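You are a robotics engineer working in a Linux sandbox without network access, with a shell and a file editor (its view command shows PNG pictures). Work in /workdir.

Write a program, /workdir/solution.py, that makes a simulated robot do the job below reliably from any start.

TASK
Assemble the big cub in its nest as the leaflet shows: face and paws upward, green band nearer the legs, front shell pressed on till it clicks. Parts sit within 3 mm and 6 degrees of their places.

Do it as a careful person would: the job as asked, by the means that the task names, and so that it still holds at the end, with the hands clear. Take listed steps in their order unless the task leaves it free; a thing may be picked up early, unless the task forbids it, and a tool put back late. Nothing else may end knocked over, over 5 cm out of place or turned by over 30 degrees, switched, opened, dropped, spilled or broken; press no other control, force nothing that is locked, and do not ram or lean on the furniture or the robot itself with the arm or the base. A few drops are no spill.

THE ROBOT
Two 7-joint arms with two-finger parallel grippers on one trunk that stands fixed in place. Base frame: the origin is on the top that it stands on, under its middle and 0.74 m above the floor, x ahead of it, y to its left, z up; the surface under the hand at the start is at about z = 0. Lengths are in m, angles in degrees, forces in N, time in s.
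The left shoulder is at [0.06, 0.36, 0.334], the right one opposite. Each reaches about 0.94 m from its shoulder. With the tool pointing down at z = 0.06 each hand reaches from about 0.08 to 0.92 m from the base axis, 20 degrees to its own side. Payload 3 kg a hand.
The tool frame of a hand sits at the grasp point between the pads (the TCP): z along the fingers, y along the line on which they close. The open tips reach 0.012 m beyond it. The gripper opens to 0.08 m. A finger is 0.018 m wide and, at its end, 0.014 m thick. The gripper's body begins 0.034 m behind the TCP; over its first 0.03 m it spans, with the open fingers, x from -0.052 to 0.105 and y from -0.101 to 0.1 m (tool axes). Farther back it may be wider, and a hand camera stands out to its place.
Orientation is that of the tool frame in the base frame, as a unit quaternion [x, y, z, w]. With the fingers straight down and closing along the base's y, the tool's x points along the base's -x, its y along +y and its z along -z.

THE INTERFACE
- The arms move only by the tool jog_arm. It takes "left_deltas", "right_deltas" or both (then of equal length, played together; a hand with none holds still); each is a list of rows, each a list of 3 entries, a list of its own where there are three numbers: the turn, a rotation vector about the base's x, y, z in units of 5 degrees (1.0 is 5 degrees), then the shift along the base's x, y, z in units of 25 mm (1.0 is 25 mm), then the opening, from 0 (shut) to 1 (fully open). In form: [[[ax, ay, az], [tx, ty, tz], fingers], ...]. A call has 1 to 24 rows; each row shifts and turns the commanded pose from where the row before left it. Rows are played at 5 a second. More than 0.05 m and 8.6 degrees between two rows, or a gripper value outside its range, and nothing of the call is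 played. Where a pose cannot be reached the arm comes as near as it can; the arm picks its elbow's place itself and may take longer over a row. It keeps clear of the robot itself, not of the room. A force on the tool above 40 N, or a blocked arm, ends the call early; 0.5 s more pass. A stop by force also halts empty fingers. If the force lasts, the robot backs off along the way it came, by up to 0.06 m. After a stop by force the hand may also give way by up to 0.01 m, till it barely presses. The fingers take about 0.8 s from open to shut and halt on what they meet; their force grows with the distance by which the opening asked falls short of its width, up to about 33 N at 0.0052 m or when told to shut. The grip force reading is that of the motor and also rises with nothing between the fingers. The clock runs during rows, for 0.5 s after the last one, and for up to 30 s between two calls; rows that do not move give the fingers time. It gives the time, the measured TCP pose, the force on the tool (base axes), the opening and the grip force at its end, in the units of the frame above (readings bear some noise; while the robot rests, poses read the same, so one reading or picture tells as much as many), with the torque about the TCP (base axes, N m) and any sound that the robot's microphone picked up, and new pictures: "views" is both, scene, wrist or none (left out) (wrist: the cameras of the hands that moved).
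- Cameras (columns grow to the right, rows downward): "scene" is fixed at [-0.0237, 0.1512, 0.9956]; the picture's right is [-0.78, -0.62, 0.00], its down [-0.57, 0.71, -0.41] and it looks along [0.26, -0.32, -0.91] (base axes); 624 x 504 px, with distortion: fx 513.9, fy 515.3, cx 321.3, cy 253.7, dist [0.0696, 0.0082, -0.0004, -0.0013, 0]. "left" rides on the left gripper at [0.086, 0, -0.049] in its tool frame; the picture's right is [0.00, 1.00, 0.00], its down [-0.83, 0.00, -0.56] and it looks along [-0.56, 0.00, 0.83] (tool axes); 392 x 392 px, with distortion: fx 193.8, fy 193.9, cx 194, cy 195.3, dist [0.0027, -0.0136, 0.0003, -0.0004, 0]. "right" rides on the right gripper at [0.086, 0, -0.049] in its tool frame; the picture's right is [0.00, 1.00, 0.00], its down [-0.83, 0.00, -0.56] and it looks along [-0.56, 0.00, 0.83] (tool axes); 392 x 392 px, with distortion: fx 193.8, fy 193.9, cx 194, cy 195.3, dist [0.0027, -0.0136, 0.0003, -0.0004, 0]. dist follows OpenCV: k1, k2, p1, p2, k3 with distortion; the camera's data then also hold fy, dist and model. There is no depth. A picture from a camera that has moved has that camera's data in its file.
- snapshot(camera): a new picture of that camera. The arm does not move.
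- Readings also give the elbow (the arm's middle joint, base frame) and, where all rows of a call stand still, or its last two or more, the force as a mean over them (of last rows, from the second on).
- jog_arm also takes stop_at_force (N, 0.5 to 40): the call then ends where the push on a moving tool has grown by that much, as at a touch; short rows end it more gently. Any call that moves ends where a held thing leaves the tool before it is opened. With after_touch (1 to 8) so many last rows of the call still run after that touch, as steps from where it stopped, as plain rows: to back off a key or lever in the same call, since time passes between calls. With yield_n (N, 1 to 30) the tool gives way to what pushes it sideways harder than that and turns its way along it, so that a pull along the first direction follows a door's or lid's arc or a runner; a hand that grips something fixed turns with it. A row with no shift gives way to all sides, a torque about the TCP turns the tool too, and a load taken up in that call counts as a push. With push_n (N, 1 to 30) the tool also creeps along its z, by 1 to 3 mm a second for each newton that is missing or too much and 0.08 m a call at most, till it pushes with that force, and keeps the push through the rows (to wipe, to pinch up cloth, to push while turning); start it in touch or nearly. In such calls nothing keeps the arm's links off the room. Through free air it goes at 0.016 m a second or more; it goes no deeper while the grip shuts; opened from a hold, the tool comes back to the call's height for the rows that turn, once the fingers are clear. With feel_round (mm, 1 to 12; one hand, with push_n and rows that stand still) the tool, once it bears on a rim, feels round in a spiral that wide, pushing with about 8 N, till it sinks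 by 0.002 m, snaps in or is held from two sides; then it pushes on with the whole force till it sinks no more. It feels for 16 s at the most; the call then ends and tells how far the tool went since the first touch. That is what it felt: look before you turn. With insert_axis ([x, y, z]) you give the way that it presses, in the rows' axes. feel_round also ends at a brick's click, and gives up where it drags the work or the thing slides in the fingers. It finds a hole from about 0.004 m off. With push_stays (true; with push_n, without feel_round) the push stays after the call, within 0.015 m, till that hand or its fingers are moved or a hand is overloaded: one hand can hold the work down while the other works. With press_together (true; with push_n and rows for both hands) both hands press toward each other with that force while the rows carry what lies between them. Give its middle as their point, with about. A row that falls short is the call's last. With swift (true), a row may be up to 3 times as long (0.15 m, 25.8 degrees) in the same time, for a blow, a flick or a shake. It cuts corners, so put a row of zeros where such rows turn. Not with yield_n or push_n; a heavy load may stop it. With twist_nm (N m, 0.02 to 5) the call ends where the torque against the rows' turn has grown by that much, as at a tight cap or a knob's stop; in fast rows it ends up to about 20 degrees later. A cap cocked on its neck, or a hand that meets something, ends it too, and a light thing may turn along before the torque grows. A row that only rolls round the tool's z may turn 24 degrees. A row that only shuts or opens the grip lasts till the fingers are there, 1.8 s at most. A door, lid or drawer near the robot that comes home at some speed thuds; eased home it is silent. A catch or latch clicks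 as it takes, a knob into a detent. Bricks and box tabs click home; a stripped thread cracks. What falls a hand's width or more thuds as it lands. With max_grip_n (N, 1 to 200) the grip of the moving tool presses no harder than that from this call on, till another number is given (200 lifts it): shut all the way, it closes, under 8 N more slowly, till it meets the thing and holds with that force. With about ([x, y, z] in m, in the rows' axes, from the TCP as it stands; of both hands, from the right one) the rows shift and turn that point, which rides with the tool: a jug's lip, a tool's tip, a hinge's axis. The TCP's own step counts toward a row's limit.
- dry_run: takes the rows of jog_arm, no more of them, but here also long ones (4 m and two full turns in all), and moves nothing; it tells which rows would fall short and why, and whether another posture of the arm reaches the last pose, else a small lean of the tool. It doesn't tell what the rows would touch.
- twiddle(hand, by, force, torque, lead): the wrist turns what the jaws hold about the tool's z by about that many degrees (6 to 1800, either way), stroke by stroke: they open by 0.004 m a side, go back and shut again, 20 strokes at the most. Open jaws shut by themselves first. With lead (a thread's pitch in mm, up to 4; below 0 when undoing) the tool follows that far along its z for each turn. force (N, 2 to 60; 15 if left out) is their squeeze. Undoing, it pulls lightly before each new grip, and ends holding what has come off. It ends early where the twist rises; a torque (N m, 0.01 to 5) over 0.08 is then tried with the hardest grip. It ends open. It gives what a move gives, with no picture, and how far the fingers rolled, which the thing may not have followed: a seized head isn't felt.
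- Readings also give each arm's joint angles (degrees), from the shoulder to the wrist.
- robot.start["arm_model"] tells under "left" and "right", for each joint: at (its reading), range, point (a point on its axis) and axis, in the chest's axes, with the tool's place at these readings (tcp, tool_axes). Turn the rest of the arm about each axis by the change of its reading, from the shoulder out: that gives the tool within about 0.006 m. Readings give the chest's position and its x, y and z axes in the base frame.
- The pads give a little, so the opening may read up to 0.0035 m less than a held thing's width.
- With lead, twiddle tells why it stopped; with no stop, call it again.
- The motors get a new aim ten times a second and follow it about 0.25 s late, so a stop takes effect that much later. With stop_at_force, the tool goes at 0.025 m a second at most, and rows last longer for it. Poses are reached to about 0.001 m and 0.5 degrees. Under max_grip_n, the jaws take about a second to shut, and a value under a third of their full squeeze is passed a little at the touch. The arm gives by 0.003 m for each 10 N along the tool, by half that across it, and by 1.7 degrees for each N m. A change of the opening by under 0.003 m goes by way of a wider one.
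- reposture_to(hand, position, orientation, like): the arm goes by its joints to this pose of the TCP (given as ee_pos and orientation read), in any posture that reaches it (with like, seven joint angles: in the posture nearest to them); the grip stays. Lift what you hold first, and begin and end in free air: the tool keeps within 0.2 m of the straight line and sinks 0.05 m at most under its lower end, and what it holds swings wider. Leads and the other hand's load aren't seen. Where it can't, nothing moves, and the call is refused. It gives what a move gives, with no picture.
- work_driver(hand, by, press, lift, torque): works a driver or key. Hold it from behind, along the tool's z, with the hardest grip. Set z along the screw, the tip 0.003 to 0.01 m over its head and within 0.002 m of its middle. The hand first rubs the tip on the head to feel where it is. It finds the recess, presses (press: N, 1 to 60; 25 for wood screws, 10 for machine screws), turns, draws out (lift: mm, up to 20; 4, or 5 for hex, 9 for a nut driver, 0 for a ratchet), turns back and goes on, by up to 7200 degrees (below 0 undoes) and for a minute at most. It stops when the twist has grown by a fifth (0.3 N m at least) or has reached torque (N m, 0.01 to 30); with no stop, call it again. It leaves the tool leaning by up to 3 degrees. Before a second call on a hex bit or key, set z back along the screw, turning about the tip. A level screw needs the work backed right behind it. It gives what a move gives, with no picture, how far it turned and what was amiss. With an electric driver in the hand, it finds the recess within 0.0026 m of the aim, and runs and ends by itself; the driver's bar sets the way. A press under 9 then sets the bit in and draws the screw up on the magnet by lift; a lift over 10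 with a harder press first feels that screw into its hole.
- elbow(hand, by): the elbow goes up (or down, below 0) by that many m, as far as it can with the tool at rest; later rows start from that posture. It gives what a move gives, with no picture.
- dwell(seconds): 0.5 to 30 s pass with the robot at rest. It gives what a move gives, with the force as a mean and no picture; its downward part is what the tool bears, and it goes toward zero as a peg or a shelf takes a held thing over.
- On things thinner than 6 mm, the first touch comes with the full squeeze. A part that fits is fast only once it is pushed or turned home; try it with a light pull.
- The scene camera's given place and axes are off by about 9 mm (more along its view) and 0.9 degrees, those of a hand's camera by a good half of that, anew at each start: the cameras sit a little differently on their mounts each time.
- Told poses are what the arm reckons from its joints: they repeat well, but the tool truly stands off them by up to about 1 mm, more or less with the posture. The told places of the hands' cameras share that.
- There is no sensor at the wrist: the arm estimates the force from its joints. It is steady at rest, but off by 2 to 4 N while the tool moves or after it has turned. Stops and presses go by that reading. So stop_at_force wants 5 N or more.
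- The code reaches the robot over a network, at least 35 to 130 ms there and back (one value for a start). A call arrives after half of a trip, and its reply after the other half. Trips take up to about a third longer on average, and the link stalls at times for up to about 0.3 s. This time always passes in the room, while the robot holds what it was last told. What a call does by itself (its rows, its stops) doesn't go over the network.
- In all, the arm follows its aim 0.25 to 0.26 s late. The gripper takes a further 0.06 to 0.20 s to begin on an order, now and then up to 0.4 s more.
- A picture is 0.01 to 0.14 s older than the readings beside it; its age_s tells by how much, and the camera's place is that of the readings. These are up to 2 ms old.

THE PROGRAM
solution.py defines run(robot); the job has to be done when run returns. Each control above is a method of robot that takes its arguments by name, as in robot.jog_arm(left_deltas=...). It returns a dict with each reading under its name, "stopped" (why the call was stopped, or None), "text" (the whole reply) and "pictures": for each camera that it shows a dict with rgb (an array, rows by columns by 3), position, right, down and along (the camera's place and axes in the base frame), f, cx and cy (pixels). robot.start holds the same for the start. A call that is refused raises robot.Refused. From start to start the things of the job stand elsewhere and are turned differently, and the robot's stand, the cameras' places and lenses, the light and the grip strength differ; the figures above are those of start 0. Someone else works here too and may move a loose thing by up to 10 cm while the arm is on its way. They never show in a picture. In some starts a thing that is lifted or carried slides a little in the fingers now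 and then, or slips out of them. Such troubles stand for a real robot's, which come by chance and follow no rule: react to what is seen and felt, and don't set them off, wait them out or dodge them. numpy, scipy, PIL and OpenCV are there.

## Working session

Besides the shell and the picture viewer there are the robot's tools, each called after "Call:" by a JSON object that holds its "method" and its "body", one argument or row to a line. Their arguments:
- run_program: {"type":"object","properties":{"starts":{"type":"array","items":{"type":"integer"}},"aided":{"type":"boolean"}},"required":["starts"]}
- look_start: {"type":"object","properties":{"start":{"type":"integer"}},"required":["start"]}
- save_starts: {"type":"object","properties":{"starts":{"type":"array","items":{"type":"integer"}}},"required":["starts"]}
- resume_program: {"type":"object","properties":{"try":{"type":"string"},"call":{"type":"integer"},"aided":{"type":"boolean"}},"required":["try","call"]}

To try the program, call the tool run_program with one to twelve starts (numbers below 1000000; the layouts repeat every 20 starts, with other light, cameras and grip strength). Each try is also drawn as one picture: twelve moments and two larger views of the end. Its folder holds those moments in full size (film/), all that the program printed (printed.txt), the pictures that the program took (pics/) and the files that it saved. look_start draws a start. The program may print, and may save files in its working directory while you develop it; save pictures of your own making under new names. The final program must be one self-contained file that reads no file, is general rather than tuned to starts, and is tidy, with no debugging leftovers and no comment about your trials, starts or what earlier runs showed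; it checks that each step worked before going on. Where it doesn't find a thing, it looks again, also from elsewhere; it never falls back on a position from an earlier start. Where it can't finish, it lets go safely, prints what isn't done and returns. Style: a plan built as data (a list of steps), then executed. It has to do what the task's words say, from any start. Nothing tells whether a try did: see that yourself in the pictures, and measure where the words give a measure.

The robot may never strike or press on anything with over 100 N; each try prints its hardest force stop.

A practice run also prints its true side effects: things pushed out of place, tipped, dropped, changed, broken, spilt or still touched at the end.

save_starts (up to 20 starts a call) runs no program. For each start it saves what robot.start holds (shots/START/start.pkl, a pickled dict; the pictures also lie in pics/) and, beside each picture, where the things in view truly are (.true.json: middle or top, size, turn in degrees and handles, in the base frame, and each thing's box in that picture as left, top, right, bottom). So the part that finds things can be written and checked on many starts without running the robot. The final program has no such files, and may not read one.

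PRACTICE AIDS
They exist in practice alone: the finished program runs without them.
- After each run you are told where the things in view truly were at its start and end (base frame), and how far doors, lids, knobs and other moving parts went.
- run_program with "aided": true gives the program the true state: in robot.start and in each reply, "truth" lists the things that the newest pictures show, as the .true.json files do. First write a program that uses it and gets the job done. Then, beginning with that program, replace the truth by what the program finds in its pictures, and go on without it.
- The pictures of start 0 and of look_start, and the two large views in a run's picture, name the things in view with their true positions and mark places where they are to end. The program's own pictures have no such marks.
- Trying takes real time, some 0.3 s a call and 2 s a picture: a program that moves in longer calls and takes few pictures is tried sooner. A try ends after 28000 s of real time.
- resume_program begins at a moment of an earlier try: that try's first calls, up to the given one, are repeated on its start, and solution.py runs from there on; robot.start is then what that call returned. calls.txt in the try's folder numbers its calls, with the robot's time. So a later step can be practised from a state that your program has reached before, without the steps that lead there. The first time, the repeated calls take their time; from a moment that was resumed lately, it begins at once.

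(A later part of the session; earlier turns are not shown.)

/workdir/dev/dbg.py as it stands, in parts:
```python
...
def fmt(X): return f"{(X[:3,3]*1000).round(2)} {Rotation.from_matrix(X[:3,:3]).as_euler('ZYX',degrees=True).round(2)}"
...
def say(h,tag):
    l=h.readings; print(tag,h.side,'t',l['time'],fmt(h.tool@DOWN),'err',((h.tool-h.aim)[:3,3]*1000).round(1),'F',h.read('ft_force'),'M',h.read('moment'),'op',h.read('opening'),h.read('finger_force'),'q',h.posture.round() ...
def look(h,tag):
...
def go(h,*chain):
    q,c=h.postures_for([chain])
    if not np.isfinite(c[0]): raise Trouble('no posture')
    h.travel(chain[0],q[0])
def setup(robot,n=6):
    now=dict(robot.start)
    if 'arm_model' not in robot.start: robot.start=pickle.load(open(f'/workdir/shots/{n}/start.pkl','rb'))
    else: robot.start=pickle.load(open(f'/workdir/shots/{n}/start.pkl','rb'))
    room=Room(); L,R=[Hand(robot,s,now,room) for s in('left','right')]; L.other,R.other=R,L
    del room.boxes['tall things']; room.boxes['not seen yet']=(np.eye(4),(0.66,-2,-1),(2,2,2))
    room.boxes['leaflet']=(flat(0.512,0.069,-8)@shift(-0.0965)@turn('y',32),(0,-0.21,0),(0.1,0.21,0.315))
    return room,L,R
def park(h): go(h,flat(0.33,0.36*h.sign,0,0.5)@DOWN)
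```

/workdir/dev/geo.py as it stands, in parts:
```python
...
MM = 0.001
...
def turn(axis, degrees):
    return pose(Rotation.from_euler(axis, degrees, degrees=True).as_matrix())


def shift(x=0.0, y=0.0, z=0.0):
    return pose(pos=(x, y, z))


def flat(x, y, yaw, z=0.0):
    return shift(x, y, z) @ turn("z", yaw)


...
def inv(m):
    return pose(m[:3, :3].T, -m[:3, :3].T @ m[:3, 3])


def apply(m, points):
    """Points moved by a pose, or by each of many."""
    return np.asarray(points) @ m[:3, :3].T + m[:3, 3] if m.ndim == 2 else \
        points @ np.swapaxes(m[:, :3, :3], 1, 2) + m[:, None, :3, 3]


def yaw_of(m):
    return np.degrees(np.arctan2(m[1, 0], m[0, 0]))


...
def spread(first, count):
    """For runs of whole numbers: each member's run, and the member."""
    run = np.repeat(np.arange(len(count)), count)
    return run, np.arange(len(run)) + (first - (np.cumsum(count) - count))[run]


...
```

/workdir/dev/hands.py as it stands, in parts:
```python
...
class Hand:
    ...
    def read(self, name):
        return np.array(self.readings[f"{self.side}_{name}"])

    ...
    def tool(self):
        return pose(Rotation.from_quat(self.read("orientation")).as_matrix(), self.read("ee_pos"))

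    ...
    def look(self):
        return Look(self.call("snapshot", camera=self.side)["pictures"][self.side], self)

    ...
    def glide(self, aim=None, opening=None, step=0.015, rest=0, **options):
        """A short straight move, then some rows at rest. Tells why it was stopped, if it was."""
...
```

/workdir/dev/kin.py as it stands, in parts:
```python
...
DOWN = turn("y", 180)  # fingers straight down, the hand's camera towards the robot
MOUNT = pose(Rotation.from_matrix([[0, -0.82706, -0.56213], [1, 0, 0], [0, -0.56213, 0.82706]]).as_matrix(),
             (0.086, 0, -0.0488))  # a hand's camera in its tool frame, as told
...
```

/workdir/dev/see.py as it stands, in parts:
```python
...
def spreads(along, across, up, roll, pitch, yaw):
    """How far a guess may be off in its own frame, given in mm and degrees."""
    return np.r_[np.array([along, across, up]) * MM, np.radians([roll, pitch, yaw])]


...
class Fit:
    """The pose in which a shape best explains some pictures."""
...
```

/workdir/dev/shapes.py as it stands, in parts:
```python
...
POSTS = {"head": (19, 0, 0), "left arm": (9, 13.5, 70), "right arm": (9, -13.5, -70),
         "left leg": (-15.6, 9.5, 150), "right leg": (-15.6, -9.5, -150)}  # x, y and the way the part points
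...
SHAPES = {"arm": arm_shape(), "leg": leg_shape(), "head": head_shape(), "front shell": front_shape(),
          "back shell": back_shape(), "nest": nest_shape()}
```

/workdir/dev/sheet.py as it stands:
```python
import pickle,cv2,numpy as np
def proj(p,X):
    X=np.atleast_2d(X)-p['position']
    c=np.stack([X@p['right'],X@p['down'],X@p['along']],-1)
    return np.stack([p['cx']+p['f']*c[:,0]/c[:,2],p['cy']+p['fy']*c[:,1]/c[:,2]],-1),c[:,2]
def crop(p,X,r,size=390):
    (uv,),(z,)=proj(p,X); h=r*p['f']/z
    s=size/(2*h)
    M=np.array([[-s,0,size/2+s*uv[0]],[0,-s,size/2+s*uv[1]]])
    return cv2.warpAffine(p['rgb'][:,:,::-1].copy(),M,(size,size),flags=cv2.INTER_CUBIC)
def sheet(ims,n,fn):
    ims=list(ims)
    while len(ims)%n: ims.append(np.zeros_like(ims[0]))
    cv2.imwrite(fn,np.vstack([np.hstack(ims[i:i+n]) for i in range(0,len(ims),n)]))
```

```bash
cd /workdir; sed -e "s/\['stops so.*//; s/ q \[.*//" runs/011_start6/printed.txt | head -92 | cut -c1-170; cd dev; python3 - <<'E'
import pickle,cv2
from sheet import *
L=pickle.load(open('../runs/011_start6/log.pkl','rb'))
sheet([cv2.flip(p['rgb'][:,:,::-1].copy(),-1)[20:270,56:336] for p in L],7,'../v/a.png')
E
```

```text
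===== left leg
[ 151.32 -149.4    -0.02] [42.46  0.09  0.08] 0.9586466165413534 256.0
at left t 179.9 [ 173.4 -128.9   14.9] [42.45 -0.02 -0.26] err [-0.1  0.2  0.4] F [ 0.5 -1.1  1.5] M [ 0.08 -0.01  0.  ] op 0.0359 0.1
[ 150.77 -149.83   -0.12] [42.43  0.02  0.02] 0.9467084639498433 309.0
shut left t 182.1 [ 173.5 -128.9   13.9] [42.45 -0.02 -0.26] err [ 0.   0.2 -0.6] F [ 0.  -1.   1.1] M [ 0.14 -0.05  0.09] op 0.0187 18.3
lifted left t 183.4 [ 173.4 -128.6   38.8] [42.45 -0.02 -0.26] err [-0.1  0.5 -0.7] F [ 0.3 -0.3 -0.2] M [-0.01 -0.03 -0.06] op 0.0187 17.9
before [30.48  0.47 14.79] [-0.13  0.01 -0.15]
in hand [30.4  -0.07 13.98] [-0.09 -0.1  -0.52] [0.0003 0.0002 0.0003 0.0113 0.0045 0.0033] 0.9180327868852459 173.0
over left t 192.4 [198.1  55.5  56.1] [150.09  -0.12  -0.44] err [0.1 0.  0.1] F [-3.9  2.3 -0.8] M [-0.59 -0.15  0.15] op 0.0187 15.4
in hand [30.52 -0.02 13.86] [ 0.01 -0.19 -0.71] [0.0003 0.0002 0.0003 0.0114 0.0048 0.0034] 0.8482142857142857 102.0
shell [ 0.1  -0.16  9.82] [0.58 0.22 0.22] [0.0002 0.0002 0.0002 0.0024 0.0023 0.0019] 0.9626205787781352 487.59999999999997
nest [-0.37  0.15 -0.28] [0.02 0.03 0.03] [0.0002 0.0002 0.0001 0.0012 0.001  0.0008] 0.98698224852071 835.0
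part on seat [ 0.73 -0.74 24.1 ] [-0.44  0.31  0.35]
over left t 195.1 [198.2  54.6  47.4] [150.1   -0.52  -1.05] err [ 0.   0.4 -0.1] F [-3.5  3.1 -1.5] M [-0.51 -0.06  0.33] op 0.0187 15.1
in hand [30.4  -0.05 13.89] [-0.07 -0.01 -0.47] [0.0004 0.0002 0.0003 0.013  0.0054 0.0035] 0.8013172338090011 81.1
shell [ 0.07 -0.28  9.72] [0.64 0.16 0.24] [0.0002 0.0002 0.0002 0.0022 0.0021 0.002 ] 0.9488936753475625 500.69999999999993
nest [-0.41  0.03 -0.33] [ 0.01  0.   -0.01] [0.0002 0.0002 0.0001 0.0011 0.001  0.0008] 0.9861271676300578 855.0
part on seat [ 0.51 -0.14 15.26] [-0.45 -0.29 -0.47]
down 0.003 left t 199.1 [198.6  53.6  38.3] [150.57  -0.12  -0.44] err [ 0.2 -0.2  0.2] F [-4.7  3.1 -1.3] M [-0.59  0.01  0.19] op 0.0187 15.0
down 0.005 left t 200.2 [198.7  53.8  36.1] [150.57  -0.12  -0.44] err [ 0.3  0.  -0. ] F [-4.9  4.  -1.1] M [-0.73 -0.05  0.22] op 0.0187 14.9
down 0.007 left t 201.4 [198.5  53.8  34. ] [150.57  -0.12  -0.44] err [ 0.1  0.  -0.1] F [-5.3  4.4 -1. ] M [-0.7  -0.27  0.41] op 0.0187 14.7
down 0.008 left t 202.6 [198.5  53.7  32.9] [150.57  -0.12  -0.44] err [ 0.1 -0.1 -0.2] F [-5.4  4.1 -0.7] M [-0.68 -0.28  0.4 ] op 0.0187 15.1
down 0.009 left t 203.7 [198.7  53.8  31.9] [150.57  -0.12  -0.44] err [ 0.3  0.  -0.2] F [-4.7  4.  -1.3] M [-0.81 -0.17  0.31] op 0.0187 15.0
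down 0.01 left t 204.9 [198.8  53.6  31.8] [150.57  -0.12  -0.44] err [ 0.4 -0.2  0.7] F [-4.5  4.4  1.9] M [-0.8  -0.16  0.34] op 0.0187 15.0
open left t 206.3 [198.6  53.4  30.6] [150.57  -0.12  -0.44] err [ 0.2 -0.4 -0.5] F [-5.1  4.5 -1.4] M [-0.65 -0.19  0.28] op 0.0296 0.1
placed [-0.77  0.89 -0.1 ] [ 0.77 -0.46 -0.01] [0.0005 0.0002 0.0006 0.0097 0.0134 0.004 ] 0.9225806451612903 145.0
===== right leg
[ 443.09 -203.62   -0.  ] [165.38   0.13  -0.01] 0.9588014981273408 257.0
at left t 215.7 [ 410.9 -198.3   43. ] [167.34   1.59  -2.25] err [0. 0. 0.] F [-4.2  3.5  0. ] M [-0.61 -0.13  0.22] op 0.0363 0.0
[ 442.8  -203.98    0.01] [165.38   0.09   0.15] 0.9512195121951219 277.0
shut left t 218.0 [ 410.8 -198.5   43.3] [167.23   1.5   -2.01] err [-0.1 -0.2  0.3] F [-4.   4.1  0.2] M [-0.67 -0.07  0.2 ] op 0.0 21.7
lifted left t 219.4 [ 411.1 -198.5   68. ] [167.23   1.5   -2.01] err [ 0.2 -0.2  0. ] F [-4.2  3.9  0.1] M [-0.73 -0.08  0.14] op 0.0 21.9
before [32.83  2.96 42.93] [ 1.77  1.42 -2.37]
in hand [29.22  5.08 45.95] [ 4.07 -3.12 -3.6 ] [0.0006 0.0003 0.0007 0.0268 0.0247 0.0079] 0.185 190.0
over left t 223.9 [201.1   2.2  88.3] [-146.26   -3.11   -3.58] err [-0.4  0.   0.4] F [-3.6  4.8 -0.8] M [-0.71 -0.19  0.22] op 0.0 22.0
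in hand [28.57  5.07 45.84] [ 4.28 -3.39 -3.57] [0.0003 0.0003 0.0004 0.0166 0.0156 0.0098] 0.11711711711711713 123.2
shell [ 0.74 -0.78 10.  ] [ 0.16  0.2  -0.07] [0.0002 0.0002 0.0002 0.0029 0.0028 0.0032] 0.9416863672182822 370.7
nest [-0.05 -0.5  -0.16] [ 0.04 -0.04  0.01] [0.0002 0.0002 0.0002 0.0017 0.0018 0.0008] 0.9842271293375394 624.0
part on seat [ 1.27 -1.24 24.33] [-0.65  0.42 -0.04]
over left t 226.5 [203.8   1.3  78.8] [-145.42   -3.45   -3.59] err [ 0.2 -0.4 -0.5] F [-3.9  3.4  0.1] M [-0.73 -0.15  0.39] op 0.0 22.2
in hand [29.35  5.38 45.94] [ 4.2  -3.02 -3.68] [0.0004 0.0003 0.0004 0.0162 0.0165 0.0101] 0.175306314797361 96.1
shell [ 0.87 -0.34  9.86] [ 0.09  0.19 -0.1 ] [0.0002 0.0002 0.0002 0.0028 0.0027 0.0033] 0.9496215087444533 373.09999999999997
nest [ 0.04 -0.09 -0.29] [0.02 0.02 0.02] [0.0002 0.0002 0.0002 0.0015 0.0016 0.0008] 0.9851190476190477 662.0
part on seat [-0.68  0.05 14.54] [ 0.39 -0.28  0.11]
down 0.003 left t 230.4 [202.3   0.9  70.6] [-145.78   -3.46   -3.58] err [-0.4 -0.4 -0. ] F [-3.8  4.3  0.4] M [-0.81 -0.04  0.26] op 0.0 21.9
down 0.005 left t 231.5 [202.4   1.2  68.5] [-145.78   -3.46   -3.58] err [-0.3 -0.1 -0.1] F [-4.   4.2  0.5] M [-0.8  -0.15  0.26] op 0.0 21.9
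down 0.007 left t 232.7 [202.3   1.1  66.4] [-145.78   -3.46   -3.58] err [-0.4 -0.2 -0.2] F [-4.2  3.6  0.4] M [-0.69 -0.11  0.36] op 0.0 21.8
down 0.008 left t 233.8 [202.4   0.7  65.3] [-145.78   -3.46   -3.58] err [-0.3 -0.6 -0.3] F [-3.7  3.9 -0.2] M [-0.74 -0.1   0.34] op 0.0 21.8
down 0.009 left t 235.0 [202.2   1.   64.4] [-145.78   -3.46   -3.58] err [-0.5 -0.3 -0.2] F [-3.6  4.3 -0.2] M [-0.73 -0.05  0.33] op 0.0 22.0
down 0.01 left t 236.2 [202.3   1.   63.3] [-145.78   -3.46   -3.58] err [-0.4 -0.3 -0.3] F [-3.4  4.8 -0.1] M [-0.8  -0.09  0.35] op 0.0 23.0
open left t 237.8 [202.3   1.   63.3] [-145.78   -3.46   -3.58] err [-0.4 -0.3 -0.3] F [-3.4  5.  -0.3] M [-0.82 -0.12  0.36] op 0.03 0.1
placed [-0.02  0.26 -0.41] [-0.09  0.77  0.48] [0.0006 0.0005 0.0008 0.027  0.0286 0.0171] 0.20588235294117646 92.0
===== right arm
[ 284.16 -208.87   -0.08] [153.13  -0.86  -1.79] 0.9565217391304348 220.0
at left t 244.8 [ 257.5 -195.1   14.2] [152.93  -0.2    0.17] err [ 0.1  0.2 -0.3] F [-5.8  3.   0.7] M [-0.61 -0.36  0.35] op 0.0343 0.1
[ 284.31 -209.3    -0.35] [153.17  -1.58  -2.46] 0.8221476510067114 288.0
shut left t 246.9 [ 257.4 -195.1   14.3] [152.93  -0.2    0.17] err [-0.   0.2 -0.2] F [-5.4  3.2  0.8] M [-0.6  -0.3   0.32] op 0.016 17.8
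lifted left t 248.3 [ 257.4 -195.5   39.1] [152.93  -0.2    0.17] err [-0.  -0.2 -0.4] F [-5.7  4.5 -0.5] M [-0.75 -0.12  0.08] op 0.016 18.5
before [31.37 -1.17 13.27] [-0.15  1.45  2.64]
in hand [30.77 -0.71 14.32] [-0.73  1.51  4.69] [0.0003 0.0002 0.0003 0.0113 0.0042 0.003 ] 0.8711340206185567 184.0
over left t 253.5 [259.  -12.3  56.3] [-70.78   1.67   4.72] err [ 0.3 -0.3 -0. ] F [-2.5  0.9 -1.7] M [-0.16 -0.14  0.03] op 0.016 17.9
in hand [30.71 -0.74 14.36] [-0.79  1.53  4.78] [0.0003 0.0002 0.0003 0.011  0.0045 0.003 ] 0.7976973684210527 111.6
shell [ 0.91 -0.31  9.67] [ 0.24  0.02 -0.11] [0.0002 0.0002 0.0002 0.0023 0.0027 0.0026] 0.946308724832215 407.2
nest [ 0.26 -0.14 -0.42] [0.03 0.04 0.01] [0.0002 0.0002 0.0002 0.0014 0.0012 0.0008] 0.9688826025459689 697.0
part on seat [-0.59 -0.9  23.79] [-0.26  0.25 -0.09]
over left t 256.4 [260.  -11.8  48.2] [-70.8    1.23   4.89] err [0.2 0.4 0. ] F [-3.2  1.   0.4] M [-0.19 -0.12  0.22] op 0.016 18.3
in hand [30.71 -0.76 14.35] [-0.83  1.55  4.76] [0.0003 0.0002 0.0003 0.0109 0.0044 0.0031] 0.811044003451251 105.9
shell [ 1.03 -0.26  9.72] [ 0.15  0.01 -0.13] [0.0002 0.0002 0.0002 0.0021 0.0025 0.0027] 0.9579689018464531 401.59999999999997
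nest [ 0.36 -0.1  -0.34] [0.01 0.   0.04] [0.0002 0.0002 0.0002 0.0013 0.0011 0.0008] 0.9760319573901465 741.0
part on seat [-0.51  0.28 15.54] [-0.1  -0.17  0.13]
down 0.003 left t 260.6 [259.8 -13.3  38.4] [-70.38   1.21   4.9 ] err [ 0.  -0.5 -0.1] F [-2.7  0.7  0.7] M [-0.29 -0.12  0.35] op 0.016 18.0
down 0.005 left t 261.7 [259.9 -13.6  36.7] [-70.38   1.21   4.9 ] err [ 0.1 -0.8  0.2] F [-2.9  0.6  0.1] M [-0.26 -0.17  0.27] op 0.016 17.8
down 0.007 left t 262.9 [259.9 -13.5  34.5] [-70.38   1.21   4.9 ] err [ 0.1 -0.7 -0. ] F [-3.2  0.7  0.4] M [-0.22 -0.28  0.31] op 0.016 18.8
down 0.008 left t 264.1 [259.8 -13.3  33.4] [-70.38   1.21   4.9 ] err [ 0.  -0.5 -0.1] F [-3.5  0.5 -0.2] M [-0.22 -0.22  0.26] op 0.016 17.5
down 0.009 left t 265.2 [259.8 -13.5  32.4] [-70.38   1.21   4.9 ] err [ 0.  -0.7 -0.1] F [-2.8  0.8  0. ] M [-0.19 -0.22  0.31] op 0.016 18.4
down 0.01 left t 266.4 [259.8 -13.5  32.2] [-70.32   1.14   4.8 ] err [ 0.  -0.7  0.7] F [-2.8  1.5  2.6] M [-0.14 -0.11  0.31] op 0.0156 17.9
open left t 267.8 [260.3 -13.6  32.6] [-70.31   1.52   4.54] err [ 0.5 -0.8  1.1] F [-1.   1.4  2.4] M [-0.42 -0.05  0.19] op 0.0273 0.1
placed [ 1.07 -0.24  0.27] [ 0.6   0.54 -0.32] [0.0005 0.0003 0.0007 0.0216 0.0118 0.0051] 0.8863636363636364 78.0
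===== head
[324.51 334.18  -0.01] [7.23 0.18 0.15] 0.916453755748595 381.4
at right t 284.4 [357.2 338.6  18.8] [7.   0.23 0.01] err [-0.   0.3 -0.2] F [-2.  -0.1 -1. ] M [ 0.06 -0.37  0.14] op 0.064 0.0
[324.86 334.34  -0.16] [7.21 0.2  0.18] 0.7929543980981196 452.70000000000005
shut right t 286.6 [357.1 338.6  18.8] [7.   0.23 0.01] err [-0.1  0.3 -0.2] F [-1.7  0.  -1. ] M [ 0.03 -0.34  0.15] op 0.0464 18.5
lifted right t 288.0 [356.8 338.   43.7] [7.   0.23 0.01] err [-0.4 -0.3 -0.3] F [-0.8  0.5 -1.2] M [-0.08 -0.23  0.08] op 0.0464 19.1
before [32.41 -0.64 19.5 ] [-0.31  0.05 -0.18]
in hand [32.2  -0.3  19.67] [-0.25  0.25  0.59] [0.0002 0.0002 0.0002 0.0035 0.0031 0.002 ] 0.7976158222703876 359.1
over right t 293.2 [291.5  30.1  61.7] [-0.23  0.46  0.69] err [ 0.4 -0.2  0. ] F [ 0.3 -1.  -1.8] M [ 0.12 -0.04  0.04] op 0.0464 19.1
in hand [32.13 -0.25 19.8 ] [-0.11  0.17  0.9 ] [0.0002 0.0002 0.0002 0.0056 0.0036 0.0033] 0.514191690662279 233.09999999999997
shell [ 0.51 -1.22  9.83] [-0.08 -0.09 -0.05] [0.0002 0.0002 0.0002 0.0027 0.0024 0.0026] 0.9397026431718067 353.19999999999993
nest [ 0.48 -0.46 -0.31] [-0.01  0.01 -0.01] [0.0002 0.0002 0.0002 0.0017 0.0021 0.0008] 0.9203980099502488 392.0
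part on seat [-0.2   0.16 24.38] [-0.09  0.42 -0.17]
over right t 296.2 [291.   29.3  53.1] [-0.35 -0.23  0.69] err [-0.1 -0.8  0.1] F [-0.2 -0.9 -1. ] M [ 0.07 -0.12  0.13] op 0.0464 18.9
```

View /workdir/v/a.png

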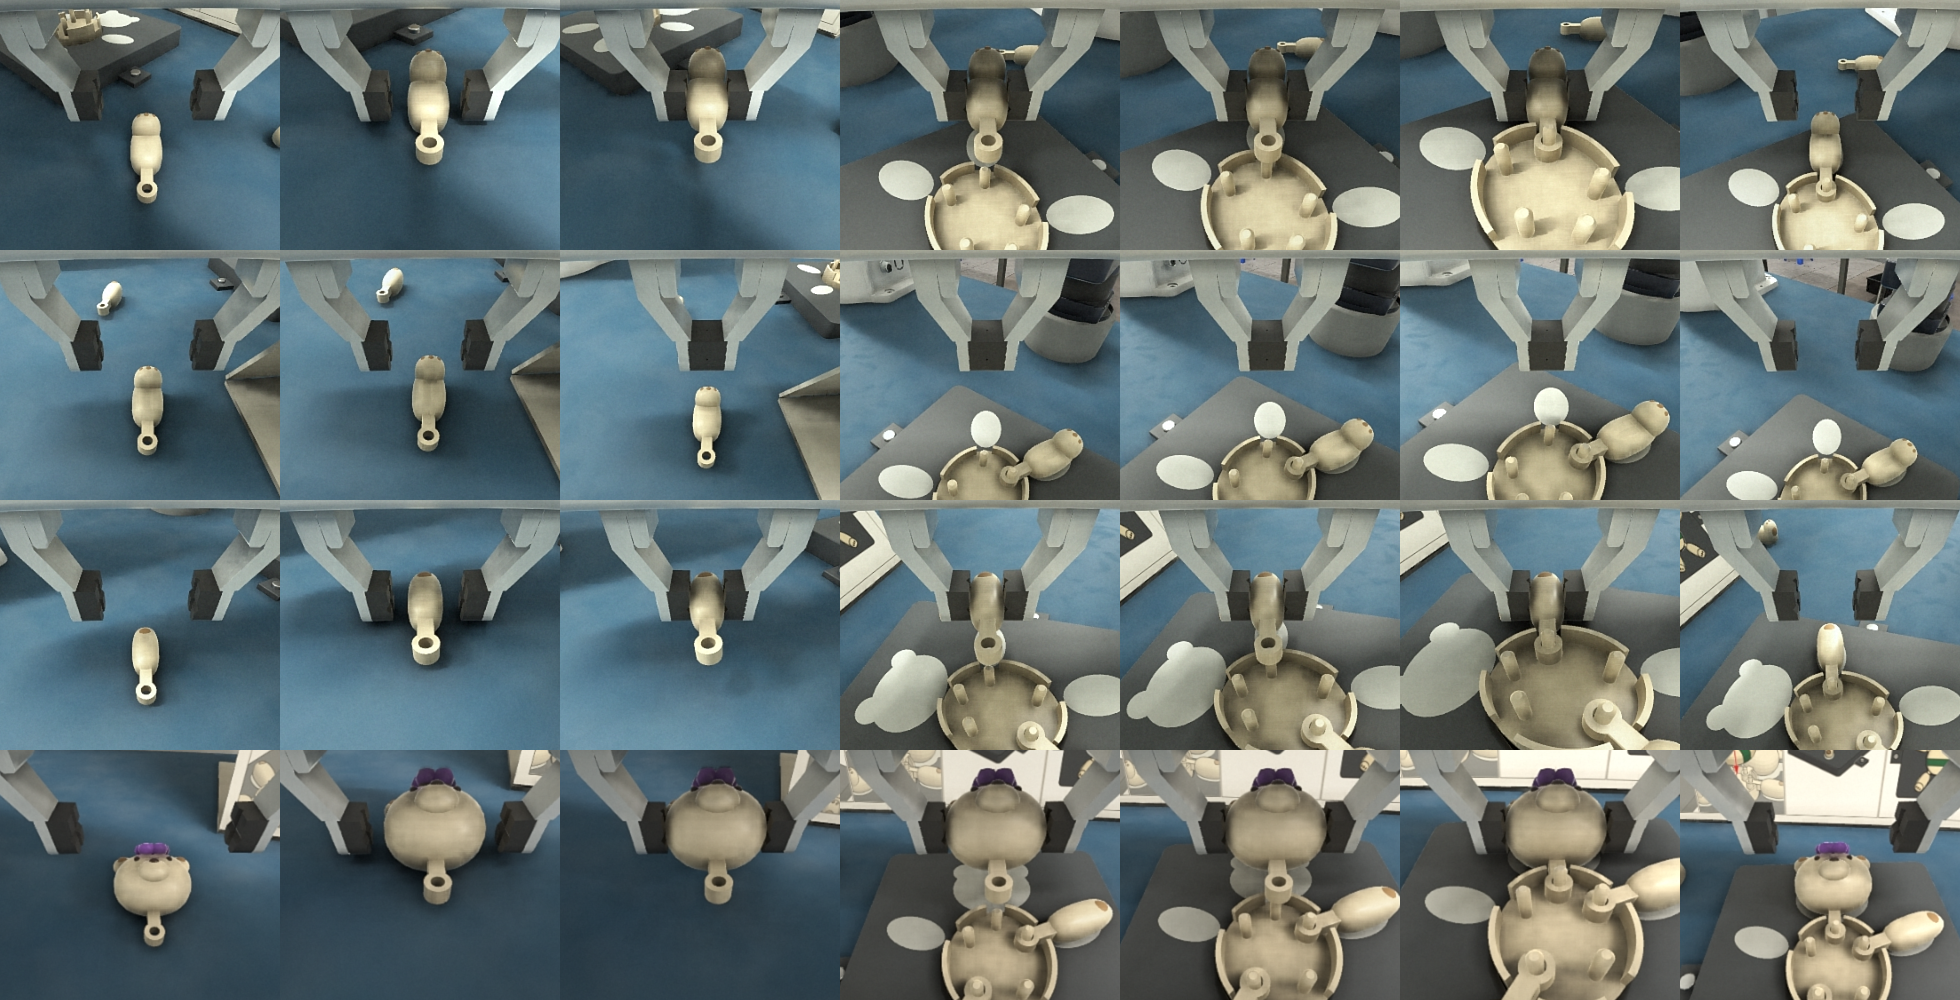

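```bash
cd /workdir/dev; sed -i "s/ or 'top' in x\]/]/" dbg.py; cat > e10.py <<'E'
def run(robot):
    room,L,R=setup(robot)
    (L.correction,R.correction),(N,_)=pickle.load(open('/workdir/dev/H6.pkl','rb'))
    room.boxes['nest']=(N,(-0.072,-0.075,-1),(0.092,0.075,0.018))
    shell=N@shift(0.0003,-0.001,0.01); built=[(SHAPES['nest'],N),(SHAPES['back shell'],shell)]
    for kind,post in(('leg','left leg'),('arm','right arm'),('head','head')):
        x,y,yaw=POSTS[post]; built.append((SHAPES[kind],shell@flat(x*MM,y*MM,yaw,0.008)))
    room.clouds['built']=np.concatenate([apply(m,s.cloud) for s,m in built[1:]])
    h=R; kind='front shell'; S=SHAPES[kind]; X=flat(0.3312,0.187,-15); G=shift(-0.003,0,0.0135)@DOWN; op=0.066
    go(h,X@shift(z=0.035)@G,X@G); h.glide(opening=op+0.01,rest=2); k=look(h,kind+' hover')
    f=Fit([k],S,X,spreads(3,3,0.2,.2,.2,5),reaches=(8,6,4,3,2,2,1.5)); X=flat(f.place[0,3],f.place[1,3],yaw_of(f.place)); print(fmt(f.place),f.match,f.seen)
    h.glide(X@G,opening=op,rest=2); say(h,'at'); k=look(h,kind+' at')
    f=Fit([k],S,f.place,spreads(3,3,0.2,.2,.2,5)); print(fmt(f.place),f.match,f.seen); G=inv(f.place)@k.tool
    h.glide(opening=0,max_grip_n=20,rest=2); say(h,'shut')
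    h.glide(shift(z=0.025)@h.aim,rest=2); say(h,'lifted'); k=look(h,kind+' lifted')
    f=Fit([k],S,k.tool@inv(G),spreads(1,1,1,2,3,3)); print('before',fmt(G@DOWN)); G=inv(f.place)@k.tool; print('in hand',fmt(G@DOWN),f.spread.round(4),f.match,f.seen)
    h.load=apply(inv(G),S.sketch); seat=shift(z=0.0211)
    # show the underside to the other camera
    M=flat(0.3,-0.08,90,0.3)@turn('y',-60)@DOWN; go(h,M); c=(M@inv(G))[:3,3]
    for yaw,pitch in((-90,-25),(-70,-40),(-110,-30)):
        T=turn('z',yaw)@turn('y',pitch)@DOWN; T[:3,3]=c-(T@MOUNT)[:3,2]*0.22-(T@MOUNT)[:3,3]
        try: go(L,T); look(L,'under')
        except Trouble as e: print(e)
    park(L)
    go(h,shell@seat@shift(z=0.02)@G); h.glide(rest=2)
    for up in (0.011,0.008):
        say(h,'over'); k=look(h,kind+' over')
        f=Fit([k],S,k.tool@inv(G),spreads(0.5,0.5,0.5,1,1,1),built,reaches=(3,2,2,1.5)); print('in hand',fmt(inv(f.place)@k.tool@DOWN),f.spread.round(4),f.match,f.seen)
        s=Fit([k],SHAPES['back shell'],shell,spreads(1,1,0.5,0.2,0.2,1),built[:1]+built[2:]+[(S,f.place)],reaches=(4,3,2,2,1.5)); print('shell',fmt(inv(N)@s.place),s.spread.round(4),s.match,s.seen)
        n=Fit([k],SHAPES['nest'],N,spreads(1,1,0.5,0.2,0.2,1),built[1:]+[(S,f.place)],reaches=(4,3,2,2,1.5)); print('nest',fmt(inv(N)@n.place),n.spread.round(4),n.match,n.seen)
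        print('part on seat',fmt(inv(s.place@seat)@f.place))
        want=s.place@seat@shift(z=up); h.glide(want@inv(f.place)@h.aim,rest=2,step=0.004)
    top=h.aim; say(h,'top')
    for dz in range(2,12):
        h.glide(shift(z=-dz*MM)@top,rest=2); say(h,f'down {dz}')
        if h.read('ft_force')[2]>5: break
    look(h,kind+' down'); h.glide(opening=op-0.006,rest=2); say(h,'open'); h.load=h.load[:0]
    h.glide(shift(z=0.035)@h.aim,rest=2); k=look(h,kind+' placed')
    f=Fit([k],S,shell@seat,spreads(1,1,2,2,2,3),built); print('placed',fmt(inv(shell@seat)@f.place),f.spread.round(4),f.match,f.seen)
    h.glide(opening=0)
    top=shell@seat@shift(z=0.0172+0.0123+0.006)@DOWN; h.glide(top,rest=2)
    for dz in range(2,22):
        st=h.glide(shift(z=-dz*MM)@top,rest=2); say(h,f'press {dz}')
        if st or 'click' in h.readings['text']: print(h.readings['text'],[k for k in h.readings]); break
    h.glide(top@shift(z=-0.01),opening=0); h.glide(opening=0.08,rest=2); k=look(h,kind+' pressed')
    f=Fit([k],S,shell@seat,spreads(1,1,2,2,2,3),built); print('pressed',fmt(inv(shell@seat)@f.place),f.spread.round(4),f.match,f.seen)
E
./mk.sh geo.py kin.py shapes.py room.py hands.py see.py dbg.py e10.py; tail -3 ../runs/011_start6/calls.txt
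```

```text
228 307.8 s jog_arm
229 309.4 s jog_arm
230 309.4 s snapshot
```

Call:
{"method": "resume_program", "body": {
  "try": "runs/011_start6",
  "call": 230,
  "aided": true
}}

```text
start 6: the program ran to its end; ended at 389 s after 62 calls; force stops 2, the hardest at 40 N; side effects: none; picture: runs/012_start6/film.png
truly, at the start (base frame, m): back shell middle [0.22, 0.196, 0.014], turned -104.0 degrees; big cub arm middle [0.265, -0.2, 0.009], turned 63.0 degrees; big cub arm middle [0.093, 0.162, 0.009], turned -34.0 degrees; big cub leg middle [0.167, -0.136, 0.014], turned -47.0 degrees; big cub leg middle [0.422, -0.199, 0.014], turned 76.0 degrees; big cub head middle [0.351, 0.338, 0.018], turned -83.0 degrees; front shell middle [0.332, 0.187, 0.009], turned -105.0 degrees; big cub leaflet middle [0.512, 0.069, 0.133], turned -98.0 degrees
truly, at the end (base frame, m): back shell middle [0.24, 0.03, 0.024], turned -86.0 degrees; big cub arm middle [0.257, -0.002, 0.027], turned -160.0 degrees; big cub arm middle [0.093, 0.162, 0.009], turned -34.0 degrees; big cub leg middle [0.205, 0.05, 0.032], turned 58.0 degrees; big cub leg middle [0.422, -0.199, 0.014], turned 76.0 degrees; big cub head middle [0.285, 0.03, 0.036], turned -95.0 degrees; front shell middle [0.24, 0.03, 0.039], turned -86.0 degrees; big cub leaflet middle [0.52, 0.065, 0.133], turned -96.0 degrees
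-7.3 28.8] M [-0.11 -0.03  0.  ] op 0.0 21.3 q [ 67.  15.  -1. 150.   1.  15.  64.] []
press 18 right t 382.4 [240.5  30.5  59.9] [-0.34  0.    0.11] err [ 0.3  0.9 11.3] F [-3.5 -8.4 31.5] M [-0.11 -0.01 -0.01] op 0.0 21.0 q [ 67.  15.  -1. 150.   1.  15.  64.] []
press 19 right t 383.6 [240.6  30.4  59.8] [-0.34  0.    0.23] err [ 0.4  0.8 12.2] F [-5.4 -7.8 33.8] M [-0.11  0.02  0.01] op 0.0 21.2 q [ 66.  15.  -1. 150.   2.  15.  64.] []
press 20 right t 384.7 [240.6  30.5  59.8] [-0.34  0.    0.11] err [ 0.4  0.9 13.2] F [ -4.4 -10.   36.8] M [-0.19  0.02 -0.02] op 0.0 20.8 q [ 67.  15.  -1. 150.   1.  15.  64.] []
press 21 right t 385.8 [240.8  30.8  60.2] [-0.46  0.    0.11] err [0. 0. 0.] F [-0.3 -1.1  8.4] M [-0.02 -0.06  0.04] op 0.0 0.1 q [ 67.  15.  -1. 150.   1.  15.  65.] []
time: 385.8
left_ee_pos: [0.3299, 0.36, 0.5002]
left_orientation: [-0.002, 1.0, -0.001, -0.002]
left_ft_force: [-1.8, -0.3, -0.5]
left_mean force: [-1.72, -0.3, -0.59]
left_moment: [-0.03, -0.07, 0.2]
left_opening: 0.0277
left_finger_force: 0.1
left_joint angles: [-0.4, -51.2, 0.2, 136.9, 0.2, 94.4, -0.1]
left_elbow: [-0.1338, 0.3581, 0.596]
right_ee_pos: [0.2408, 0.0308, 0.0602]
right_orientation: [0.004, 1.0, 0.001, 0.0]
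right_ft_force: [-0.3, -1.1, 8.4]
right_mean force: [-4.88, -10.9, 38.69]
right_moment: [-0.02, -0.06, 0.04]
right_opening: 0.0
right_finger_force: 0.1
right_joint angles: [66.6, 15.4, -1.2, 149.6, 1.4, 15.0, 64.6]
right_elbow: [0.1258, -0.2109, 0.617]
right joints allow a turn about the tool's z of: [100.0, -320.0]
chest position: [-0.0, -0.0001, 0.3341]
chest axes: [[1.0, 0.0, 0.0], [0.0, 1.0, 0.0], [0.0, 0.0, 1.0]]
stops so far: 2, the hardest at 40 N
stopped in row 3 (right hand): the force on the tool passed its limit at 40 N (the readings are from after the stop); the commanded pose is now the measured one ['stopped', 'text', 'time', 'left_ee_pos', 'left_orientation', 'left_ft_force', 'left_moment', 'left_opening', 'left_finger_force', 'left_joint angles', 'left_elbow', 'right_ee_pos', 'right_orientation', 'right_ft_force', 'right_moment', 'right_opening', 'right_finger_force', 'right_joint angles', 'right_elbow', 'chest position', 'chest axes', 'stops so far', 'taken', 'truth', 'pictures', 'arm_model', 'left_mean force', 'right_mean force', "right joints allow a turn about the tool's z of", 'heard', 'stopped in row 3 (right hand)']
pressed [-0.46  0.4  -0.44] [ 3.85  0.41 -0.86] [0.0003 0.0002 0.0002 0.0082 0.0059 0.0057] 0.9221789883268483 247.0
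```

```bash
cd /workdir; sed -e "s/ q \[[^]]*\]//" runs/012_start6/printed.txt | head -50 | cut -c1-190; cat runs/012_start6/calls.txt | tail -66 | awk '{printf "%s:%s:%s ",$1,$2,$4}'; cd dev; python3 - <<'E'
import pickle,cv2
from sheet import *
L=pickle.load(open('../runs/012_start6/log.pkl','rb'))
sheet([cv2.flip(p['rgb'][:,:,::-1].copy(),-1) for p in L],4,'../v/a.png')
E
```

```text
[331.84 186.81  -0.06] [-14.92   0.28  -0.03] 0.9157894736842105 370.0
at right t 315.6 [328.7 187.5  13.8] [-15.06  -0.24  -0.08] err [-0.2 -0.1  0.3] F [ 1.6  1.  -0.1] M [-0.1  0.1  0. ] op 0.0663 0.0 []
[331.63 187.09  -0.01] [-15.21   0.39   0.  ] 0.8785425101214575 484.0
shut right t 317.6 [328.7 187.4  13.8] [-15.06  -0.24  -0.08] err [-0.2 -0.2  0.3] F [1.6 0.8 0.1] M [-0.1   0.08  0.03] op 0.0488 18.8 []
lifted right t 318.9 [328.9 187.2  38.5] [-15.06  -0.26  -0.2 ] err [-0.  -0.4  0. ] F [ 0.7 -0.2 -0.2] M [ 0.1   0.   -0.02] op 0.0488 18.1 []
before [-2.85 -1.21 14.32] [ 0.18 -0.54 -0.14]
in hand [-2.47 -0.4  13.96] [ 0.23 -0.75  0.3 ] [0.0002 0.0002 0.0002 0.0027 0.0023 0.0042] 0.8697674418604651 420.0
over right t 341.0 [237.8  29.5  65.4] [ 0.23 -0.92  0.34] err [0.1 0.3 0.3] F [ 0.5  1.2 -0.2] M [-0.16 -0.09  0.11] op 0.0488 17.5 []
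in hand [-2.48 -1.13 14.29] [-3.75 -0.04  2.1 ] [0.0004 0.0002 0.0002 0.0067 0.0033 0.0066] 0.6206451612903225 300.0
shell [-1.04 -1.32  9.77] [ 0.44 -0.    0.02] [0.0002 0.0002 0.0002 0.0031 0.0031 0.0082] 0.7842639593908628 147.6
nest [-0.17 -0.63 -0.36] [ 0.04 -0.02  0.06] [0.0002 0.0002 0.0002 0.0017 0.0015 0.0012] 0.9666666666666667 380.0
part on seat [ 1.17 -0.   20.71] [ 3.51 -0.68 -1.76]
over right t 343.7 [236.7  29.1  56.4] [-3.55  0.06  2.06] err [0.  0.1 1. ] F [-1.1  0.8 -0.4] M [-0.13 -0.26  0.15] op 0.0488 17.7 []
in hand [-2.21 -1.55 14.18] [-2.7  -0.79  3.46] [0.0003 0.0002 0.0002 0.0056 0.0052 0.0082] 0.7204385277995301 245.4
shell [-0.82 -1.29  9.85] [ 0.54 -0.02  0.01] [0.0002 0.0002 0.0003 0.0032 0.0033 0.0083] 0.7253989361702127 140.39999999999998
nest [ 0.03 -0.59 -0.24] [-0.02 -0.01  0.04] [0.0002 0.0002 0.0002 0.0017 0.0016 0.0013] 0.9633802816901409 345.0
part on seat [-0.21 -0.15 11.49] [-1.36  0.91 -1.45]
top right t 346.1 [236.9  28.5  52.5] [-2.21 -0.85  3.69] err [ 0.2 -0.2  0.7] F [-0.8  0.6 -0.1] M [-0.11 -0.15  0.12] op 0.0488 18.3 []
down 2 right t 347.3 [237.   28.7  50.5] [-2.21 -0.85  3.69] err [ 0.3 -0.   0.7] F [-0.3  1.   0.4] M [-0.19 -0.09  0.13] op 0.0488 17.3 []
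down 3 right t 348.4 [236.7  28.8  49.8] [-2.21 -0.85  3.69] err [0.  0.1 1. ] F [-0.5  1.8  0.9] M [-0.17 -0.03  0.11] op 0.0488 17.7 []
down 4 right t 349.6 [236.6  29.   49.3] [-2.21 -0.85  3.69] err [-0.1  0.3  1.5] F [-0.4  2.1  1.9] M [-0.17 -0.01  0.1 ] op 0.0488 17.6 []
down 5 right t 350.8 [236.9  29.4  47.5] [-2.21 -0.84  3.8 ] err [0.2 0.7 0.7] F [0.5 3.  1.6] M [-0.1   0.01  0.07] op 0.0488 18.0 []
down 6 right t 351.9 [236.7  28.8  46.8] [-2.21 -0.85  3.69] err [0.  0.1 1. ] F [0.4 1.8 0.4] M [-0.17  0.03  0.08] op 0.0488 17.7 []
down 7 right t 353.1 [236.9  29.2  45.9] [-2.21 -0.85  3.69] err [0.2 0.5 1.1] F [0.2 2.5 1.7] M [-0.22 -0.03  0.03] op 0.0488 17.9 []
down 8 right t 354.2 [236.9  29.2  45.8] [-2.21 -0.85  3.57] err [0.2 0.5 2. ] F [0.2 1.7 2.9] M [-0.26 -0.02  0.03] op 0.0488 18.0 []
down 9 right t 355.4 [236.9  29.1  45.4] [-2.2  -0.74  3.45] err [0.2 0.4 2.6] F [-0.3  0.7  5.7] M [-0.34  0.    0.  ] op 0.0488 17.6 []
open right t 357.2 [236.9  28.9  45.5] [-2.21 -0.85  3.57] err [0.2 0.2 2.7] F [0.3 1.3 0.1] M [-0.2   0.03  0.  ] op 0.0597 0.0 []
placed [-0.13  0.89 -0.66] [ 3.86  0.04 -1.25] [0.0004 0.0002 0.0003 0.0087 0.0067 0.0059] 0.9110169491525424 226.0
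press 2 right t 363.9 [240.3  29.9  65.2] [-0.34  0.    0.11] err [0.1 0.3 0.6] F [-0.3  0.4  1.8] M [ 0.02 -0.16  0.1 ] op 0.0 20.8 []
press 3 right t 365.0 [240.2  30.2  64.4] [-0.34  0.    0.11] err [0.  0.6 0.8] F [-0.2 -0.1  1.6] M [ 0.08 -0.16  0.12] op 0.0 20.3 []
press 4 right t 366.2 [240.2  30.3  63.4] [-0.34  0.    0.11] err [0.  0.7 0.8] F [-0.6  0.1  2. ] M [ 0.05 -0.17  0.07] op 0.0 21.1 []
press 5 right t 367.3 [240.3  30.2  62.2] [-0.34  0.    0.11] err [0.1 0.6 0.6] F [-0.5  0.1  2.4] M [ 0.03 -0.19  0.04] op 0.0 21.5 []
press 6 right t 368.5 [240.3  30.3  61.2] [-0.34  0.    0.11] err [0.1 0.7 0.6] F [-0.9 -0.4  2.3] M [ 0.1  -0.18  0.07] op 0.0 20.7 []
press 7 right t 369.7 [240.3  30.2  60.3] [-0.34  0.    0.11] err [0.1 0.6 0.7] F [-1.  -0.5  3.1] M [ 0.11 -0.18  0.08] op 0.0 20.8 []
press 8 right t 370.8 [240.3  30.2  60.2] [-0.34  0.    0.11] err [0.1 0.6 1.6] F [-1.2 -1.1  5.2] M [ 0.08 -0.16  0.09] op 0.0 20.6 []
press 9 right t 372.0 [240.3  30.3  60.2] [-0.34  0.    0.11] err [0.1 0.7 2.6] F [-1.5 -1.9  7.8] M [ 0.04 -0.15  0.1 ] op 0.0 20.6 []
press 10 right t 373.1 [240.4  30.4  60.1] [-0.34  0.    0.11] err [0.2 0.8 3.5] F [-1.8 -2.8 10.4] M [ 0.02 -0.11  0.07] op 0.0 20.8 []
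press 11 right t 374.3 [240.4  30.4  60.1] [-0.34 -0.    0.  ] err [0.2 0.8 4.5] F [-2.4 -3.8 13.2] M [ 0.   -0.1   0.06] op 0.0 21.0 []
press 12 right t 375.4 [240.3  30.3  60.1] [-0.34 -0.11  0.11] err [0.1 0.7 5.5] F [-1.2 -3.  15.1] M [-0.01 -0.13  0.05] op 0.0 20.7 []
press 13 right t 376.6 [240.4  30.5  60. ] [-0.34 -0.    0.  ] err [0.2 0.9 6.4] F [-3.3 -5.1 18.5] M [-0.09 -0.13  0.06] op 0.0 20.9 []
press 14 right t 377.8 [240.5  30.2  60. ] [-0.34  0.    0.23] err [0.3 0.6 7.4] F [-3.6 -3.5 20.2] M [-0.05 -0.06  0.06] op 0.0 19.9 []
press 15 right t 378.9 [240.5  30.4  59.9] [-0.34  0.    0.23] err [0.3 0.8 8.3] F [-2.4 -5.4 23.2] M [-0.09 -0.08  0.01] op 0.0 20.8 []
press 16 right t 380.1 [240.5  30.4  59.9] [-0.34  0.    0.11] err [0.3 0.8 9.3] F [-2.5 -6.4 26. ] M [-0.1  -0.04  0.01] op 0.0 20.6 []
press 17 right t 381.2 [240.5  30.5  59.9] [-0.34  0.    0.11] err [ 0.3  0.9 10.3] F [-2.9 -7.3 28.8] M [-0.11 -0.03  0.  ] op 0.0 21.3 []
press 18 right t 382.4 [240.5  30.5  59.9] [-0.34  0.    0.11] err [ 0.3  0.9 11.3] F [-3.5 -8.4 31.5] M [-0.11 -0.01 -0.01] op 0.0 21.0 []
press 19 right t 383.6 [240.6  30.4  59.8] [-0.34  0.    0.23] err [ 0.4  0.8 12.2] F [-5.4 -7.8 33.8] M [-0.11  0.02  0.01] op 0.0 21.2 []
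press 20 right t 384.7 [240.6  30.5  59.8] [-0.34  0.    0.11] err [ 0.4  0.9 13.2] F [ -4.4 -10.   36.8] M [-0.19  0.02 -0.02] op 0.0 20.8 []
press 21 right t 385.8 [240.8  30.8  60.2] [-0.46  0.    0.11] err [0. 0. 0.] F [-0.3 -1.1  8.4] M [-0.02 -0.06  0.04] op 0.0 0.1 []
time: 385.8
left_ee_pos: [0.3299, 0.36, 0.5002]
227:306.4:snapshot 228:308.2:jog_arm 229:309.8:jog_arm 230:309.9:snapshot 231:311.2:reposture_to 232:312.4:reposture_to 233:313.8:jog_arm 234:313.9:snapshot 235:315.6:jog_arm 236:315.6:snapshot 237:317.6:jog_arm 238:318.9:jog_arm 239:319.0:snapshot 240:322.2:reposture_to 241:325.3:reposture_to 242:327.6:reposture_to 243:327.6:snapshot 244:329.2:reposture_to 245:329.2:snapshot 246:331.0:reposture_to 247:331.1:snapshot 248:333.9:reposture_to 249:336.9:reposture_to 250:339.8:reposture_to 251:341.0:jog_arm 252:341.0:snapshot 253:343.7:jog_arm 254:343.7:snapshot 255:346.1:jog_arm 256:347.3:jog_arm 257:348.4:jog_arm 258:349.6:jog_arm 259:350.8:jog_arm 260:351.9:jog_arm 261:353.1:jog_arm 262:354.2:jog_arm 263:355.4:jog_arm 264:355.4:snapshot 265:357.2:jog_arm 266:358.8:jog_arm 267:358.9:snapshot 268:361.5:jog_arm 269:362.7:jog_arm 270:363.9:jog_arm 271:365.0:jog_arm 272:366.2:jog_arm 273:367.3:jog_arm 274:368.5:jog_arm 275:369.7:jog_arm 276:370.8:jog_arm 277:372.0:jog_arm 278:373.1:jog_arm 279:374.3:jog_arm 280:375.4:jog_arm 281:376.6:jog_arm 282:377.8:jog_arm 283:378.9:jog_arm 284:380.1:jog_arm 285:381.2:jog_arm 286:382.4:jog_arm 287:383.6:jog_arm 288:384.7:jog_arm 289:385.8:jog_arm 290:386.7:jog_arm 291:388.5:jog_arm 292:388.5:snapshot 
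```

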